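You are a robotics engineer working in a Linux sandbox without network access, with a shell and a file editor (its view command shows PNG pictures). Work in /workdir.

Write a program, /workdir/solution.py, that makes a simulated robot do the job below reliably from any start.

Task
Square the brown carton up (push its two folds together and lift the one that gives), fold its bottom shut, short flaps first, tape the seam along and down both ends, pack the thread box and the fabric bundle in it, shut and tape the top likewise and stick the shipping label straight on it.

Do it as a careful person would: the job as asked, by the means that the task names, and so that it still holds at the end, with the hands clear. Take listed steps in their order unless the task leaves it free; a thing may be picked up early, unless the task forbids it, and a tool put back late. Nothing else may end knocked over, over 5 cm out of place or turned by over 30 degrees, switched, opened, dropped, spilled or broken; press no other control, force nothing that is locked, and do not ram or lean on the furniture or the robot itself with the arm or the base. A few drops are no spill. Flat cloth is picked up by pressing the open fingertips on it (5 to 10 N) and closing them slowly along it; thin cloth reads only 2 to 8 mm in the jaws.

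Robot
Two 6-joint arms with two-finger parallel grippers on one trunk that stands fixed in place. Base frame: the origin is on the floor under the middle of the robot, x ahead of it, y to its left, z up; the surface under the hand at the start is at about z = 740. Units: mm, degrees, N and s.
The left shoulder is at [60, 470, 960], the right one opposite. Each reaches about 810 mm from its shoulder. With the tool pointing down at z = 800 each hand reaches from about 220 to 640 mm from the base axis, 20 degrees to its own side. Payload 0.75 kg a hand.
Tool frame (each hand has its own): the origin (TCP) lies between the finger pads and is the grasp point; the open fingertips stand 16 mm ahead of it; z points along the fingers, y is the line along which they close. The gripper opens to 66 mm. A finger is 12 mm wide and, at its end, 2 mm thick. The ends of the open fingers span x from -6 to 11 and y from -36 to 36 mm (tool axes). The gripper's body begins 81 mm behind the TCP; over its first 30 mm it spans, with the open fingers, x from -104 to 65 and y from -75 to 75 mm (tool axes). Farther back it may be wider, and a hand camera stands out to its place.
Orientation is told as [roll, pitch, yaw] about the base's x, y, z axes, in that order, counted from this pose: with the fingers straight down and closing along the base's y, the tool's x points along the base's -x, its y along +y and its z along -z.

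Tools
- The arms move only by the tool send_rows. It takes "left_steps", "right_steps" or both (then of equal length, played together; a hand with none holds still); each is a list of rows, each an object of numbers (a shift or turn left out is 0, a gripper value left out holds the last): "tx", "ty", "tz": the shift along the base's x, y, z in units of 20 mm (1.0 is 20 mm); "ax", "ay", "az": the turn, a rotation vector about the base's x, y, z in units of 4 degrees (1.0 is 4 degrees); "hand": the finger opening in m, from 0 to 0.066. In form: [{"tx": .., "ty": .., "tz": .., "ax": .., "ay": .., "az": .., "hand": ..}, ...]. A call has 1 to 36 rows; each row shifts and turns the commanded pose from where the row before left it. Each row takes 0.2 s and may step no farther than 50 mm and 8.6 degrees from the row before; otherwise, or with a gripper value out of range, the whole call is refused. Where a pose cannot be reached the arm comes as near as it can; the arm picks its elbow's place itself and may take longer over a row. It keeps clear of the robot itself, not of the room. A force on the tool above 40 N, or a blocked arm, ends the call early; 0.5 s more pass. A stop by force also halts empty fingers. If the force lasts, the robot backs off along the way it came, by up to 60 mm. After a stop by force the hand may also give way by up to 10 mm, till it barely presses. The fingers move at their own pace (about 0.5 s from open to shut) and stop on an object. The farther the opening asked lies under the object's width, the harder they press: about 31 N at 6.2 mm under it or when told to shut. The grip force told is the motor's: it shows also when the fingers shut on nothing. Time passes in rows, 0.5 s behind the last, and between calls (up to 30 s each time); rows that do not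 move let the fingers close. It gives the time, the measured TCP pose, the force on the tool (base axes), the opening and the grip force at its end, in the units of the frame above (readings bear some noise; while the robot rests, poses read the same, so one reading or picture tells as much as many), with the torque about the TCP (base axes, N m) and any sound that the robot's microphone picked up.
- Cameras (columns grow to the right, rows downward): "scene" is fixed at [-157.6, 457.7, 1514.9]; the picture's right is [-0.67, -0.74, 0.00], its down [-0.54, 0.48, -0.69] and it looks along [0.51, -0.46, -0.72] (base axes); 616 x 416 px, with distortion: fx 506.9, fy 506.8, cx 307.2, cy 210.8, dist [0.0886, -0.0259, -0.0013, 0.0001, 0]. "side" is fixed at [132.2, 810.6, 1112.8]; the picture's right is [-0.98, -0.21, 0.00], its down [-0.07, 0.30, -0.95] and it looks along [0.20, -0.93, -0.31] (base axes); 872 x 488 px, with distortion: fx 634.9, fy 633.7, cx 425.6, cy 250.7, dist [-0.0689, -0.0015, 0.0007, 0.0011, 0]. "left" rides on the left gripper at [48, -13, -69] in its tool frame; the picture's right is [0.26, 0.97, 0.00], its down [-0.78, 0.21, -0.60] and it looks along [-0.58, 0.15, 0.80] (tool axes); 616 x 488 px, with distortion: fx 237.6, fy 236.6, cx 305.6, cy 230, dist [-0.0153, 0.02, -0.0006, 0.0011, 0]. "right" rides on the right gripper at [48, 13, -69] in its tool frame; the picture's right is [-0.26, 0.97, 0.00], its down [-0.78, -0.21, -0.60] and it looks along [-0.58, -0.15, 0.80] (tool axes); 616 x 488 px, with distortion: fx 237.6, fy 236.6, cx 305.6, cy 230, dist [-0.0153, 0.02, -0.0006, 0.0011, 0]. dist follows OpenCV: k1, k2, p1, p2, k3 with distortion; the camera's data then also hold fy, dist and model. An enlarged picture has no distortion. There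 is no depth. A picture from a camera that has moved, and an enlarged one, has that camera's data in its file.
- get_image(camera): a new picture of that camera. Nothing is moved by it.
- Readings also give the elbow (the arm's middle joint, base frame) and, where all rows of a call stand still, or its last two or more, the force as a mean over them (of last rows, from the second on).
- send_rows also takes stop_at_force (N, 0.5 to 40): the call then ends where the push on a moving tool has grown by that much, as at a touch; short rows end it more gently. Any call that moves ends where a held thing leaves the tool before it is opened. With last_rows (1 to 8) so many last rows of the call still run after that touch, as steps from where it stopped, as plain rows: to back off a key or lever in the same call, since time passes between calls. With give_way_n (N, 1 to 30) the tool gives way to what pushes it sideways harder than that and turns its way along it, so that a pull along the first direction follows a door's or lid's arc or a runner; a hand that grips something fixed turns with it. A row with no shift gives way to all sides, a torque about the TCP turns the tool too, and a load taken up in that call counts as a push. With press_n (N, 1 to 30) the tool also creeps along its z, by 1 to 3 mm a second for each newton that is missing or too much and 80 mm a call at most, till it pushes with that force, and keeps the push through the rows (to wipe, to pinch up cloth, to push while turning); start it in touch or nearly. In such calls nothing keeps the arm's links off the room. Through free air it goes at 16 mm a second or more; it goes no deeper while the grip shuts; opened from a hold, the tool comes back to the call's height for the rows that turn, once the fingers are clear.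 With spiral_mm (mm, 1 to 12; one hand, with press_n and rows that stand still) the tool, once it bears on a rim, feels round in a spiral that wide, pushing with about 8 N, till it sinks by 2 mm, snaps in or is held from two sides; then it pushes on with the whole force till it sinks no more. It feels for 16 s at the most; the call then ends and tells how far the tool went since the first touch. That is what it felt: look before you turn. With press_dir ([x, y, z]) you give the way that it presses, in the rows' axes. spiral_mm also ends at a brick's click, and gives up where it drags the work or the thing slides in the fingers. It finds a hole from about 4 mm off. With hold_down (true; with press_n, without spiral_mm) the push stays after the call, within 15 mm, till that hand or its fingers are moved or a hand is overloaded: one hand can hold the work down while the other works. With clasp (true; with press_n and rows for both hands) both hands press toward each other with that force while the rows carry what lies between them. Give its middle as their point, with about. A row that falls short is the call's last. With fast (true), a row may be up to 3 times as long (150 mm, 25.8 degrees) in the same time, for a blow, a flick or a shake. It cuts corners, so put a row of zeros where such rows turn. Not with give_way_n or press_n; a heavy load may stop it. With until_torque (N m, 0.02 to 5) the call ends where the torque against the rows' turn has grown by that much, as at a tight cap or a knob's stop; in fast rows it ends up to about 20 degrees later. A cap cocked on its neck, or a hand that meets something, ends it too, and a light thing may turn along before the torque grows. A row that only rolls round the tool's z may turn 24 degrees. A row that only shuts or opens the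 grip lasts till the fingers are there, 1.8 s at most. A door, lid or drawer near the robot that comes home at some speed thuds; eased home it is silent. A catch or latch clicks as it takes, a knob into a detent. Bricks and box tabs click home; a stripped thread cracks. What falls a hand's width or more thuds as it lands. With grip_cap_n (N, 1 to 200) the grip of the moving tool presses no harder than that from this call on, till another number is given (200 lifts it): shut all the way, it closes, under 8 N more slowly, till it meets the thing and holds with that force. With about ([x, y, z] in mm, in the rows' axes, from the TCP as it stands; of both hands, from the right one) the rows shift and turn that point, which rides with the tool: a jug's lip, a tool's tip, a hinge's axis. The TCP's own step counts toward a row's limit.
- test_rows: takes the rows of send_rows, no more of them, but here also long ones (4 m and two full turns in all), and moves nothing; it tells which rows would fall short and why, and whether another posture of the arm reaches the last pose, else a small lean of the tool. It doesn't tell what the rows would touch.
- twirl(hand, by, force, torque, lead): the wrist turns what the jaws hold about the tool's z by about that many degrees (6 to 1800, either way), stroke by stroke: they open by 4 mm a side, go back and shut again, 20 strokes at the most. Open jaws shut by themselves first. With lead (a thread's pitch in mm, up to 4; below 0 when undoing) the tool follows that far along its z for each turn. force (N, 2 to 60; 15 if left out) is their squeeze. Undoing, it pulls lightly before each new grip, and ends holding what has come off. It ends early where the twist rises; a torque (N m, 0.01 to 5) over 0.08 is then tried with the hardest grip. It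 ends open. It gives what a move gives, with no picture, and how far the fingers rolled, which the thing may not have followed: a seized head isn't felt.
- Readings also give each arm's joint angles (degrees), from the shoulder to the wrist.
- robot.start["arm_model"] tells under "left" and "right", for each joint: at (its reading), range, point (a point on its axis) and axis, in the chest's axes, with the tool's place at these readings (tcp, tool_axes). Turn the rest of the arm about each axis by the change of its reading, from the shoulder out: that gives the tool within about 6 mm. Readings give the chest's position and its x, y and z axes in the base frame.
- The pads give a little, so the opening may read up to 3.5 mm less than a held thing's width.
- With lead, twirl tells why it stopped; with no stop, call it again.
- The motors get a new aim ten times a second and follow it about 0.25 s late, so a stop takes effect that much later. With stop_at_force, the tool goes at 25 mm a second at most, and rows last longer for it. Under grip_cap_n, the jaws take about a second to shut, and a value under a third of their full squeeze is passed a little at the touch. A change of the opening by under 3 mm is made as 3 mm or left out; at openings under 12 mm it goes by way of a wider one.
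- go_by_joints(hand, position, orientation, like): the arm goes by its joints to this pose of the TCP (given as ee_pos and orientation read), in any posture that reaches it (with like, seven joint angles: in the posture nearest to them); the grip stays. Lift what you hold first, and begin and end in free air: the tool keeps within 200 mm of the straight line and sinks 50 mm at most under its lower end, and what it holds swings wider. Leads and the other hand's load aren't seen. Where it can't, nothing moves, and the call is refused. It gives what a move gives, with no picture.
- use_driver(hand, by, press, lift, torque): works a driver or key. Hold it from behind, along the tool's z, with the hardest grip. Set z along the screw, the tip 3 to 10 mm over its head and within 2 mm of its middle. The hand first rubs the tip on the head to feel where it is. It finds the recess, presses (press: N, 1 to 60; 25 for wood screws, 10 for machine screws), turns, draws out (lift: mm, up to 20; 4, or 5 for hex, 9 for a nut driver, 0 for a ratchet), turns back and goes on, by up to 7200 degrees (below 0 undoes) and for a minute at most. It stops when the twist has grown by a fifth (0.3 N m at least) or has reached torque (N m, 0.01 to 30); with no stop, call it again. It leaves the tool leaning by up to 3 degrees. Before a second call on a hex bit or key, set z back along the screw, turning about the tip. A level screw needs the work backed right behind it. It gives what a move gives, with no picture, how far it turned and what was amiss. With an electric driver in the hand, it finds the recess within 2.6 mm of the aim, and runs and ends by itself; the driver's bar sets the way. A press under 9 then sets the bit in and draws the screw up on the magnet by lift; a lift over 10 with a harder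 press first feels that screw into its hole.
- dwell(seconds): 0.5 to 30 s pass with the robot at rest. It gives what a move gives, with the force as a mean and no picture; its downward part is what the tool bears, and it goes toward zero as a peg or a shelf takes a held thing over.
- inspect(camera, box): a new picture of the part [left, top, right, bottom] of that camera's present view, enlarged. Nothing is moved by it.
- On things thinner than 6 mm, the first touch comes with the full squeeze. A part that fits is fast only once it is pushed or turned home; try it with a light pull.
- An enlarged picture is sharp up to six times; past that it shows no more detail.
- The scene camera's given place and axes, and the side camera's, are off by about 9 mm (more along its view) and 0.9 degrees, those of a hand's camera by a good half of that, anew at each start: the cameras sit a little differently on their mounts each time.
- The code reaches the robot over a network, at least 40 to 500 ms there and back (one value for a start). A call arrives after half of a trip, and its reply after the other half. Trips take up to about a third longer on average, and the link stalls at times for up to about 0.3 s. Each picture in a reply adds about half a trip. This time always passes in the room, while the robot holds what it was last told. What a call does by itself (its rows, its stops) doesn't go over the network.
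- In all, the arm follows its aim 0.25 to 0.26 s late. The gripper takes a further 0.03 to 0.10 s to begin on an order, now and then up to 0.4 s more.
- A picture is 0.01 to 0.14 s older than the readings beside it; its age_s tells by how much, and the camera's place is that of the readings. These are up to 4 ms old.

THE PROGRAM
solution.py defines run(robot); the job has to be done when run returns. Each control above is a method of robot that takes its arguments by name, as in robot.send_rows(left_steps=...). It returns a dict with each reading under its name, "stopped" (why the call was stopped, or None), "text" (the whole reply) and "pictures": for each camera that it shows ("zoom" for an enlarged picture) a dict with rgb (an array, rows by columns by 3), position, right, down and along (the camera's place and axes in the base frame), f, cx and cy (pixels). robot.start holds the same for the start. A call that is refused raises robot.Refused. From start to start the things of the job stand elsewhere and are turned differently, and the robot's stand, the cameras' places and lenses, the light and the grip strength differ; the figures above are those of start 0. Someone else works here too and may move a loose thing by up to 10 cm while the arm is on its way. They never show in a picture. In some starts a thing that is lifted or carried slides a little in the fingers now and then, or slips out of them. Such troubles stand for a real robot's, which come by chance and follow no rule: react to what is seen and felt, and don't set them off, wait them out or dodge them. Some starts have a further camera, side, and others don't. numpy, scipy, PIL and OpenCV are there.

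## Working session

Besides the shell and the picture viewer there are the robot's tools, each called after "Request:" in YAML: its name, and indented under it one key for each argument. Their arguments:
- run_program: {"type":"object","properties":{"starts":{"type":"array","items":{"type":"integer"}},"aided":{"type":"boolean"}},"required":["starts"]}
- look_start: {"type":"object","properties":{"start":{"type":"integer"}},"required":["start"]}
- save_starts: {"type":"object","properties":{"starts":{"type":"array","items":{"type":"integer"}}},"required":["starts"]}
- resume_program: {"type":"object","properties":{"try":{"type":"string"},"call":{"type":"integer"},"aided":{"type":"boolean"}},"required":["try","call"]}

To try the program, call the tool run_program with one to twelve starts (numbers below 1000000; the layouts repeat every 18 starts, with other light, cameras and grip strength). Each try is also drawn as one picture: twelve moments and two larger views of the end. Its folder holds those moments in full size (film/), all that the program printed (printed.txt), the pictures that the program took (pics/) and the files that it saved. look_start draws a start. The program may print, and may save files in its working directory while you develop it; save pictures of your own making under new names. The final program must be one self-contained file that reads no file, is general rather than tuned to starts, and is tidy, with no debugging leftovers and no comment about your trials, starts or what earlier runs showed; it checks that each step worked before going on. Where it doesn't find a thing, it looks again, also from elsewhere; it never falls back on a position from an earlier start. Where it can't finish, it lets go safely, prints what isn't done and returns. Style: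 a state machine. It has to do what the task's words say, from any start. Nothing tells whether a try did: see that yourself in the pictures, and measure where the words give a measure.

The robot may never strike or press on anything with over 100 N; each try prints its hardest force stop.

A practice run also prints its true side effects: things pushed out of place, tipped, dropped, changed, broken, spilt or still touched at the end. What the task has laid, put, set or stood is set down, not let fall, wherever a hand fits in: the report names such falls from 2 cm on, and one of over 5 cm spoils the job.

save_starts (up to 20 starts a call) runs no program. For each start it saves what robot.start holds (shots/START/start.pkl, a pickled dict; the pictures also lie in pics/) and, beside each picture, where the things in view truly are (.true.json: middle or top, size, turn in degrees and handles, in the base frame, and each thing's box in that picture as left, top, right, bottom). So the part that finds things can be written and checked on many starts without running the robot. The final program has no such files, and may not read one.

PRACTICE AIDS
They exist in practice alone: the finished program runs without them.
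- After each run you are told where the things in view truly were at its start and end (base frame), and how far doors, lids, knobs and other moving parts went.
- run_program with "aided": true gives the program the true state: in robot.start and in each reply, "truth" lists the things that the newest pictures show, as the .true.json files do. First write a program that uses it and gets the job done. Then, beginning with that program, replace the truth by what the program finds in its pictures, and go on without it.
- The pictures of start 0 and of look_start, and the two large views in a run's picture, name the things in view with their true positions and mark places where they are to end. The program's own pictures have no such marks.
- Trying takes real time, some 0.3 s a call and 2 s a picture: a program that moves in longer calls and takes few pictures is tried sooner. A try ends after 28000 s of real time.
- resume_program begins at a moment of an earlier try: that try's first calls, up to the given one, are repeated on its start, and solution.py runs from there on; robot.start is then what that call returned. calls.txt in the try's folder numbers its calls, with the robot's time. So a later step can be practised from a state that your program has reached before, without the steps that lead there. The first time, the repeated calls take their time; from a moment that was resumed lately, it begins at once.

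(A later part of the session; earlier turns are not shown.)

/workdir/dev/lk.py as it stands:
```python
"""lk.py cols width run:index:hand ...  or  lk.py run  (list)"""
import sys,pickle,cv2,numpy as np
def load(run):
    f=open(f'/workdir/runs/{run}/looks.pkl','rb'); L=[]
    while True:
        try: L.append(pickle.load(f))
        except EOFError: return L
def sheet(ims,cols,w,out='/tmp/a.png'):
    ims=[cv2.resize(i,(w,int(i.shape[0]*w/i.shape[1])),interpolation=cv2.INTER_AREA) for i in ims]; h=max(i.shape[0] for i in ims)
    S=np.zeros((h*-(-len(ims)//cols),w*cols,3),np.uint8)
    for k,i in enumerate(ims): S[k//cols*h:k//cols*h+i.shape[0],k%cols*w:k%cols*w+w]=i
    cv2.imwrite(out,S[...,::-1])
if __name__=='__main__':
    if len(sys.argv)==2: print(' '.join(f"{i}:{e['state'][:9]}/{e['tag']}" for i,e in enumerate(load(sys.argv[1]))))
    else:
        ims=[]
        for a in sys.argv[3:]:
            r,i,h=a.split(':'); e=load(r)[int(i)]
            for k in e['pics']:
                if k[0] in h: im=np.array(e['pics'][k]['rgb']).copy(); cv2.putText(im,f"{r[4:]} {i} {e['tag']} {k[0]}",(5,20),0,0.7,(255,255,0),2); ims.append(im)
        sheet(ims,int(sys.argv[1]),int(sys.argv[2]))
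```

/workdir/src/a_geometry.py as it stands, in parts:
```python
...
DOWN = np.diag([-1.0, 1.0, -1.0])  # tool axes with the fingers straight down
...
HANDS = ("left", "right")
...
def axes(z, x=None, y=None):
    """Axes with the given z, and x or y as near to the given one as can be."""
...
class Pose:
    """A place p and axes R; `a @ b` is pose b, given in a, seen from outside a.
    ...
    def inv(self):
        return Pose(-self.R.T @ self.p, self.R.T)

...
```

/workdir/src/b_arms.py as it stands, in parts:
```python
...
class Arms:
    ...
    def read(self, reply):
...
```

View /tmp/a.png

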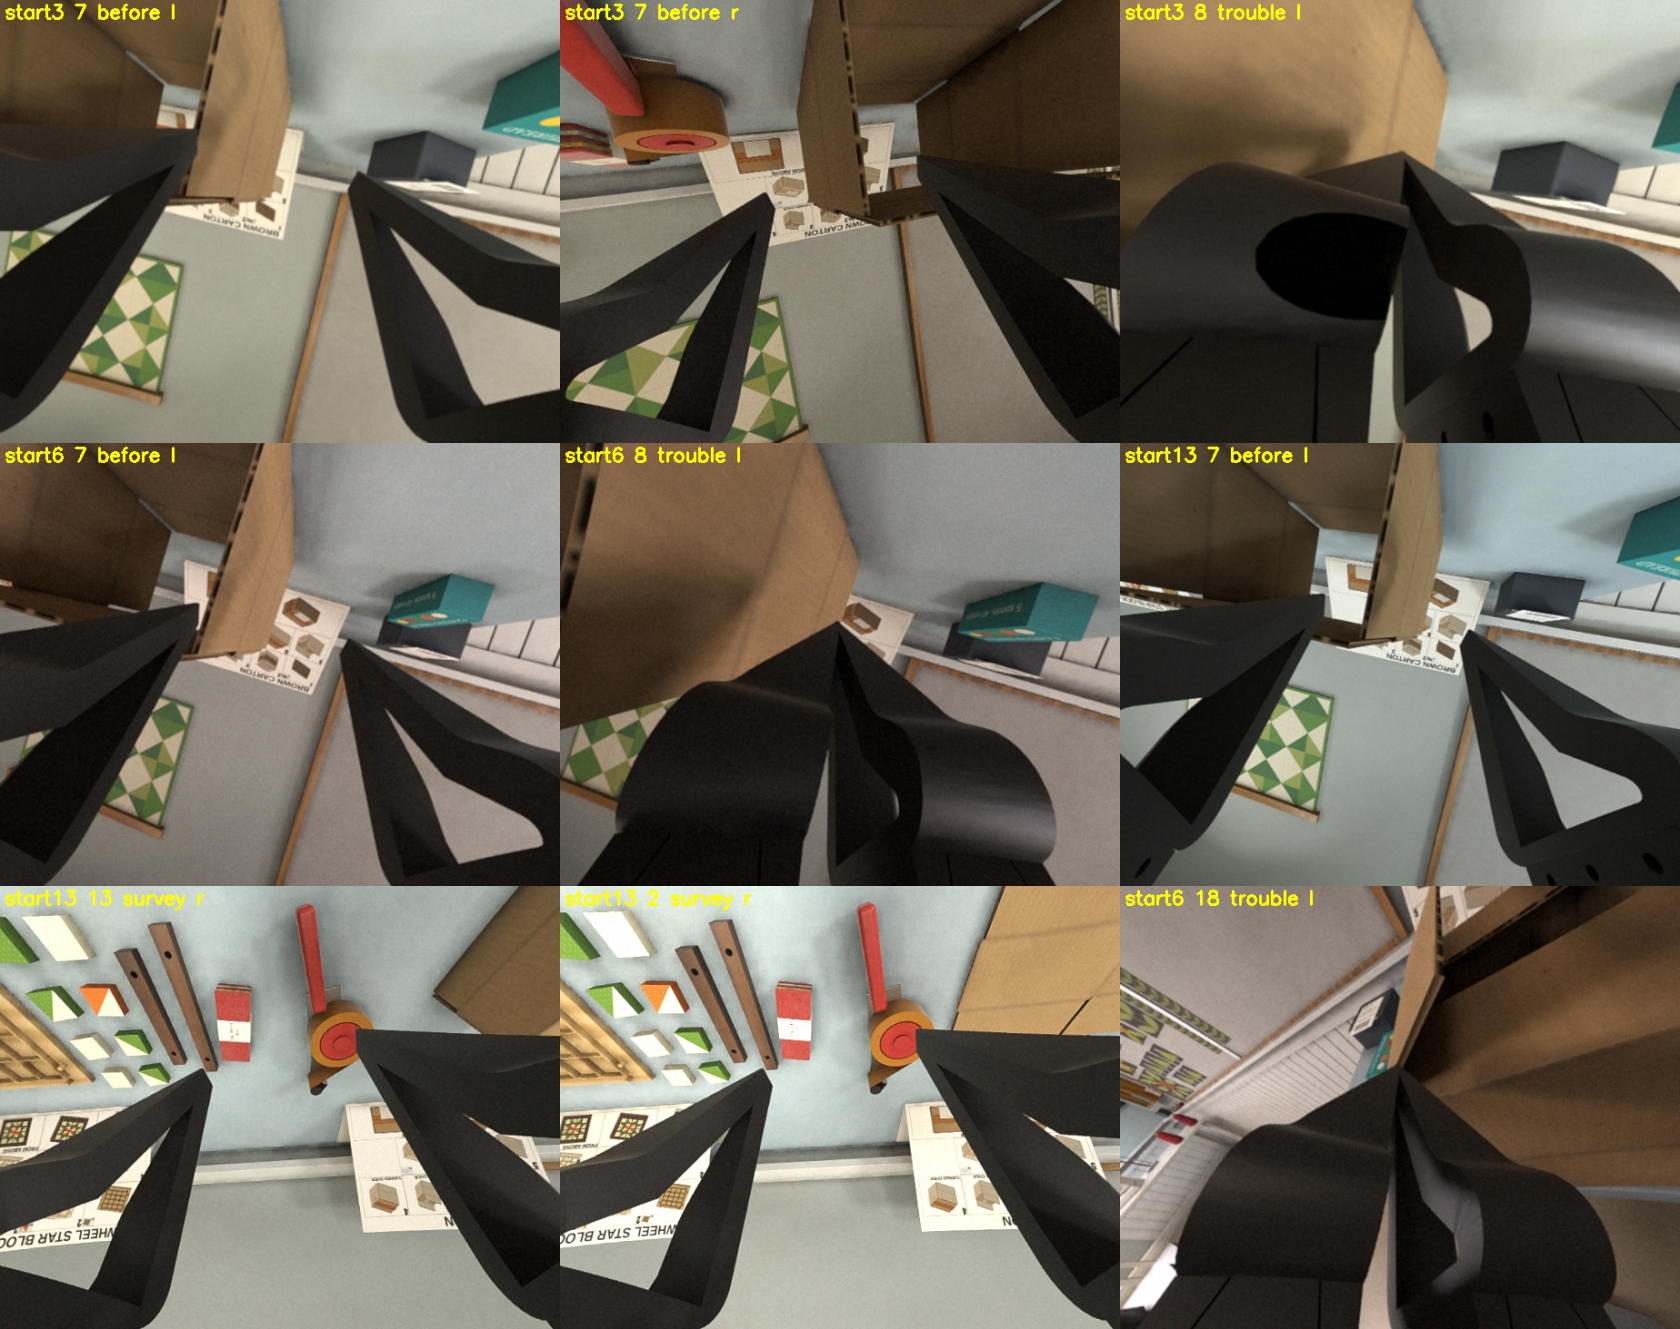

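```bash
cd /workdir; cat dev/fit0.py | head -80; sed -n 1,138p dev/xl.py | grep -n "^def \|^class "; python3 - <<'E'
import sys; sys.path.insert(0,'/workdir/dev')
from lk import *
e=load('079_start3')[7]
for k,v in e['truth'].items():
    if 'carton' in k: print({a:b for a,b in v.items() if a not in('box','shut_open','moves')})
p=e['pics']['left']; print({k:v for k,v in p.items() if k!='rgb'})
E
```

```text
import sys,json,glob; sys.path.insert(0,'/workdir/dev')
exec(open('/workdir/src/a_geometry.py').read())
import xl,kin
np.set_printoptions(precision=1,suppress=True,linewidth=170)
class View:
    def __init__(s,pic):
        h,w=pic['rgb'].shape[:2]; s.f=pic['f']; s.c=vec(pic['cx'],pic['cy'])
        K=np.array([[pic['f'],0,pic['cx']],[0,pic.get('fy',pic['f']),pic['cy']],[0,0,1]]); K2=K.copy(); K2[1,1]=s.f
        s.rgb=cv2.undistort(pic['rgb'],K,np.array(pic.get('dist',[0]*5),float),None,K2).astype(np.float32)
        s.pose=Pose(pic['position'],axes(pic['along'],x=np.array(pic['right'])))
    def project(s,P,pose=None):
        q=(pose or s.pose).inv()(P); return s.c+s.f*q[:,:2]/np.maximum(q[:,2:],5)
def brown(rgb):
    b=cv2.GaussianBlur(rgb,(0,0),0.7); v=(b[...,0]-b[...,2])/(b.sum(2)+30)
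    return np.clip((v-0.03)/0.17,0,1)
def samp(im,uv): return cv2.remap(im,uv[...,0].astype(np.float32),uv[...,1].astype(np.float32),cv2.INTER_LINEAR,borderValue=0)
def outline(view,parts,pose,step=6):
    h,w=view.rgb.shape[:2]; mask=np.zeros((h,w),np.uint8); E=[]; o=0
    V=np.vstack(parts); uv=view.project(V,pose)
    for p in parts:
        i=cv2.convexHull(uv[o:o+len(p)].astype(np.float32),returnPoints=False)[:,0]+o; o+=len(p)
        cv2.fillConvexPoly(mask,np.round(uv[i]*16).astype(np.int32),1,shift=4)
        c=uv[i].mean(0)
        for a,b in zip(i,np.roll(i,-1)):
            d=uv[b]-uv[a]; L=np.linalg.norm(d); n=int(min(L,600)/step)
            if n<1: continue
            nn=vec(d[1],-d[0])/L; nn*=np.sign(nn@(uv[a]-c))
            for t in (np.arange(n)+.5)/n: E.append((a,b,t,*nn))
    E=np.array(E); a=E[:,0].astype(int); b=E[:,1].astype(int); t=E[:,2:3]; n=E[:,3:]
    u=view.project(V[a]*(1-t)+V[b]*t,pose); q=u+2.5*n
    ok=(q[:,0]>6)&(q[:,0]<w-7)&(q[:,1]>6)&(q[:,1]<h-7)
    ok[ok]=mask[np.round(q[ok,1]).astype(int),np.round(q[ok,0]).astype(int)]==0
    return a[ok],b[ok],t[ok],n[ok],u[ok]
def search(view,score,u,n,r):
    k=np.arange(-r-3,r+4); P=u[:,None]+k[None,:,None]*n[:,None]
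    s=samp(score,P); lum=samp(view.rgb.mean(2),P)
    resp=sum(s[:,3-j:len(k)-3-j]-s[:,3+j:len(k)-3+j] for j in(1,2,3))/3+0.3*(s[:,2:-4]-s[:,4:-2])
    i=np.argmax(resp*(1-0.3*np.abs(k[3:-3])/r),1); m=np.arange(len(u)); ii=np.clip(i,1,2*r-1)
    y0,y1,y2=resp[m,ii-1],resp[m,ii],resp[m,ii+1]; sub=np.clip(0.5*(y0-y2)/np.minimum(y0-2*y1+y2,-1e-3),-1,1)
    ok=(resp[m,i]>0.45)&(i==ii)&(lum[m,i+6]>0.45*lum[m,i])
    return ii-r+sub,ok
def flatparts(g):
    l,s=g
    return [block((345-50.5-l,-95,740),(345+50.5+l,115,743.5)),block((345-50.5-l,-245,749),(345+50.5+l,-35,752.5)),
            block((345-50.5-s,-35,746),(345+50.5+s,115,749.5)),block((345-50.5-s,-245,742),(345+50.5+s,-95,745.5)),block((294.5,-248,742),(395.5,118,745))]
from scipy.optimize import least_squares
def fitcam(pic,g=(76,72),draw=None):
    v=View(pic); sc=brown(v.rgb); parts=flatparts(g); V=np.vstack(parts); x=np.zeros(6)
    P=lambda x:Pose(v.pose.p+x[:3],turn(x[3:])@v.pose.R)
    for r in(30,20,12,8,5,4,4):
        a,b,t,n,u=outline(v,parts,P(x)); d,ok=search(v,sc,u,n,r); X=(V[a]*(1-t)+V[b]*t)[ok]; tg=(u+d[:,None]*n)[ok]; n=n[ok]
        f=lambda x:np.r_[((v.project(X,P(x))-tg)*n).sum(1),x[:3]/20,x[3:]/8]
        s=least_squares(f,x,loss='cauchy',f_scale=max(1,r/6)); x=s.x
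    cov=np.linalg.inv(s.jac.T@s.jac)*0.25
    if draw is not None:
        im=v.rgb[:,:,::-1].astype(np.uint8).copy()
        for q in outline(v,parts,v.pose)[4]: cv2.circle(im,tuple(np.round(q).astype(int)),1,(255,0,0),-1)
        for q in v.project(X,P(x)): cv2.circle(im,tuple(np.round(q).astype(int)),1,(0,255,0),-1)
        draw.append(im)
    return v.pose,P(x),ok.sum(),np.median(np.abs(f(x)[:-6])),np.sqrt(np.diag(cov))
if __name__=='__main__':
  import pickle
  D=[]; OUT={}
  for st in('0','18','36'):
    d='runs/016_start'+st; L=xl.load(d); G=[(kw['camera'],L[i-1][2]) for i,(n,kw,o) in enumerate(L) if n=='get_image']
    F=[f for f in sorted(glob.glob(d+'/pics/*.png')) if '000_' not in f]
    for f,(h,o) in zip(F,G):
        pic=xl.loadpic(f); c0,c1,n,res,sd=fitcam(pic,draw=D)
        sg=SIDE[h]; M=Pose((48,-13*sg,-69),axes((-.58,.15*sg,.80),x=vec(.26*sg,.97,0))); T=c0@M.inv(); Tt=c1@c0.inv()@T
        e=T.inv()@Tt
        print(st,h[0],'q',np.round(kin.q6(o,h)).astype(int),'dTCP',Tt.p-T.p,'drot',turn_of(Tt.R@T.R.T),'tool',e.p,turn_of(e.R),n,round(res,2),round(sd[:3].max(),1),round(sd[3:].max(),1))
        OUT.setdefault((st,h),[]).append((kin.q6(o,h),T.p,T.R,Tt.p,Tt.R,n,res,sd))
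  pickle.dump(OUT,open('/tmp/cal.pkl','wb'))
  from mont import mont; mont(D[::6],4,400)
6:def rpy2R(o): return Rot.from_euler('xyz',o,degrees=True).as_matrix()@R0
7:def R2rpy(R): return Rot.from_matrix(R@R0).as_euler('xyz',degrees=True)
8:def rv(v): return Rot.from_rotvec(np.radians(np.array(v,float))).as_matrix()
9:def unit(v): v=np.array(v,float); return v/np.linalg.norm(v)
10:def frame(z,y=None,x=None):
17:class X:
56:def project(pic,P):
63:def zoom(robot,cam,P,size):
70:def log():
72:def tip2tcp(tip,R): return np.array(tip,float)-16*R[:,2]
73:def brief(o,tag=''):
81:class Rec:
97:def load(d):
102:def _show(s,tag=''):
109:def _rel(s,left=None,right=None,n=None,step=10,**kw):
118:def _sync(s,h=None):
121:def loadpic(f):
126:def rectify(pic,o,ex,ey,xr,yr,res=0.4,grid=20):
{'name': 'brown carton', 'centre': [435.0, -77.0, 742.0], 'size': [210.0, 101.0, 4.0], 'yaw': -88.0, 'tilt': 0, 'foot_top_z': [740.0, 743.0]}
{'name': 'brown carton inside', 'top': [390.0, -79.0, 818.0], 'size': [198.0, 138.0], 'yaw': -88.0}
{'name': 'brown carton left bottom flap', 'centre': [347.0, 25.0, 819.0], 'handles': [[317.0, 24.0, 843.0]], 'axis': [0.0, -0.02, 1.0], 'pivot': [385.0, 26.0, 819.0], 'now': 0.0}
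{'name': 'brown carton right bottom flap', 'centre': [353.0, -188.0, 818.0], 'handles': [[324.0, -189.0, 794.0]], 'axis': [0.0, 0.02, -1.0], 'pivot': [392.0, -187.0, 818.0], 'now': 0.0}
{'name': 'brown carton back bottom flap', 'centre': [346.0, -83.0, 895.0], 'handles': [[317.0, -118.0, 895.0]], 'axis': [0.03, -1.0, 0.0], 'pivot': [384.0, -82.0, 895.0], 'now': 0.0}
{'name': 'brown carton left wall', 'centre': [431.0, 28.0, 819.0], 'axis': [-1.0, -0.03, 0.0], 'pivot': [432.0, 24.0, 894.0], 'now': 88.7}
{'name': 'brown carton right wall', 'centre': [438.0, -186.0, 819.0], 'axis': [-1.0, -0.03, 0.0], 'pivot': [438.0, -182.0, 743.0], 'now': 88.7}
{'name': 'brown carton back wall', 'centre': [435.0, -81.0, 895.0], 'axis': [-1.0, -0.03, 0.0], 'pivot': [438.0, -185.0, 893.0], 'now': 91.4}
{'name': 'brown carton front bottom flap', 'centre': [346.0, -80.0, 743.0], 'handles': [[315.0, -47.0, 743.0]], 'axis': [-0.03, 1.0, 0.0], 'pivot': [384.0, -79.0, 742.0], 'now': 1.2}
{'name': 'brown carton left top flap', 'centre': [516.0, 31.0, 819.0], 'handles': [[546.0, 32.0, 819.0]], 'axis': [0.0, 0.02, -1.0], 'pivot': [478.0, 29.0, 819.0], 'now': 0.0}
{'name': 'brown carton right top flap', 'centre': [523.0, -183.0, 818.0], 'handles': [[553.0, -182.0, 818.0]], 'axis': [0.0, -0.02, 1.0], 'pivot': [485.0, -184.0, 818.0], 'now': -0.0}
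{'name': 'brown carton back top flap', 'centre': [524.0, -78.0, 895.0], 'handles': [[553.0, -77.0, 895.0]], 'axis': [-0.03, 1.0, 0.0], 'pivot': [486.0, -79.0, 895.0], 'now': 0.0}
{'position': array([197.6,  60. , 877.9]), 'right': array([ 0.1621,  0.961 , -0.2242]), 'down': array([-0.0609,  0.2365,  0.9697]), 'along': array([ 0.9849, -0.1435,  0.0968]), 'f': 237.6, 'cx': 305.6, 'cy': 230.0, 'fy': 236.6, 'dist': array([-0.0153,  0.02  , -0.0006,  0.0011,  0.    ]), 'model': 'radial', 'age_s': 0.024}
```

```bash
cd /workdir; python3 - <<'E'
import sys; sys.path.insert(0,'/workdir/dev')
from lk import *
exec(open('/workdir/src/a_geometry.py').read())
np.set_printoptions(precision=2,suppress=True,linewidth=170)
ims=[]
for s in range(18):
    S=pickle.load(open(f'/workdir/shots/{s}/start.pkl','rb'))
    for h in HANDS:
        p=S['pictures'][h]; T=Pose(S[h+'_ee_pos'],Rotation.from_euler('xyz',S[h+'_orientation'],degrees=True).as_matrix()@DOWN)
        C=T.inv()@Pose(p['position'],axes(p['along'],x=np.array(p['right'])))
        if s<4: print(s,h,C.p,C.R[:,2],C.R[:,0],p['f'],p['fy'],p['cx'],p['cy'],p['dist'],p['rgb'].shape,S[h+'_grip_width'])
        if h=='left' and s<8: ims.append(np.array(p['rgb'])[130:260,170:430])
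sheet(ims,2,780)
E
```

```text
0 left [ 46.78 -12.8  -68.79] [-0.58  0.15  0.8 ] [ 0.26  0.97 -0.  ] 237.6 236.6 305.6 230.0 [-0.02  0.02 -0.    0.    0.  ] (488, 616, 3) 66.0
0 right [ 47.66  12.07 -68.4 ] [-0.58 -0.15  0.8 ] [-0.26  0.97  0.  ] 237.6 236.6 305.6 230.0 [-0.02  0.02 -0.    0.    0.  ] (488, 616, 3) 66.0
1 left [ 47.06 -12.9  -68.96] [-0.58  0.15  0.8 ] [0.26 0.97 0.  ] 237.6 236.6 305.6 230.0 [-0.02  0.02 -0.    0.    0.  ] (488, 616, 3) 66.0
1 right [ 47.96  12.47 -68.6 ] [-0.58 -0.15  0.8 ] [-0.26  0.97  0.  ] 237.6 236.6 305.6 230.0 [-0.02  0.02 -0.    0.    0.  ] (488, 616, 3) 66.0
2 left [ 47.57 -13.91 -68.29] [-0.58  0.15  0.8 ] [ 0.26  0.97 -0.  ] 237.6 236.6 305.6 230.0 [-0.02  0.02 -0.    0.    0.  ] (488, 616, 3) 66.0
2 right [ 47.95  12.45 -68.42] [-0.58 -0.15  0.8 ] [-0.26  0.97 -0.  ] 237.6 236.6 305.6 230.0 [-0.02  0.02 -0.    0.    0.  ] (488, 616, 3) 66.0
3 left [ 48.68 -12.78 -68.69] [-0.58  0.15  0.8 ] [ 0.26  0.97 -0.  ] 237.6 236.6 305.6 230.0 [-0.02  0.02 -0.    0.    0.  ] (488, 616, 3) 66.1
3 right [ 48.36  13.07 -68.6 ] [-0.58 -0.15  0.8 ] [-0.26  0.97  0.  ] 237.6 236.6 305.6 230.0 [-0.02  0.02 -0.    0.    0.  ] (488, 616, 3) 66.1
```

View /tmp/a.png

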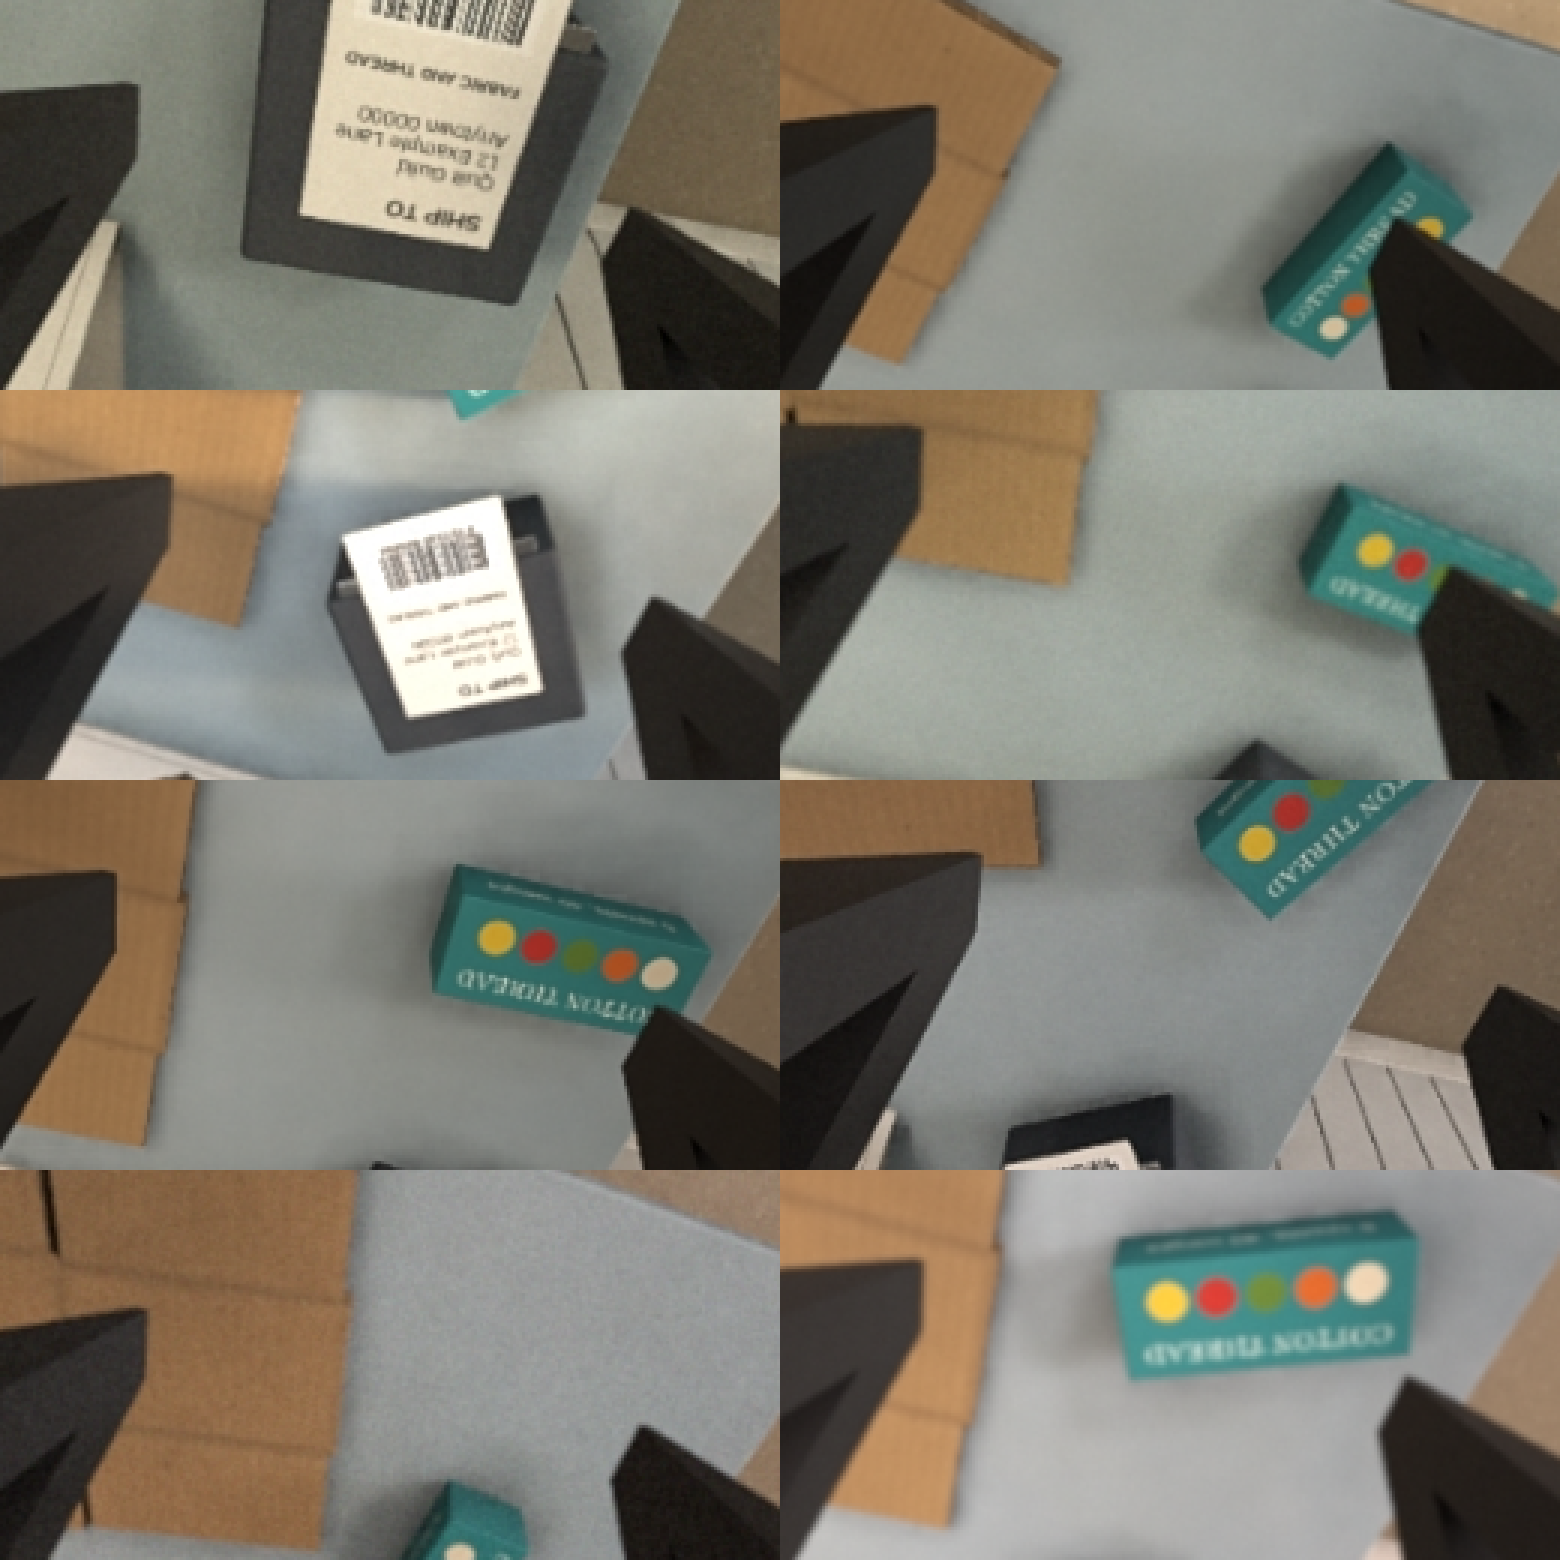

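```bash
cd /workdir; python3 - <<'E'
import sys; sys.path.insert(0,'/workdir/dev')
from lk import *
L=load('078_start9'); M=load('078_start32'); N=load('079_start13')
g=lambda L,t,h,k=0:np.array([e for e in L if e['tag']==t and h in e['pics']][k]['pics'][h]['rgb'])
ims=[g(L,'survey','right')[0:240,150:450],g(L,'survey','left')[0:240,150:450],g(M,'pregrasp','right'),g(N,'carton','left',2),g(N,'carton','right',2),g(N,'carton','right',3)]
sheet(ims,3,616)
E
```

```text
(no output)
```

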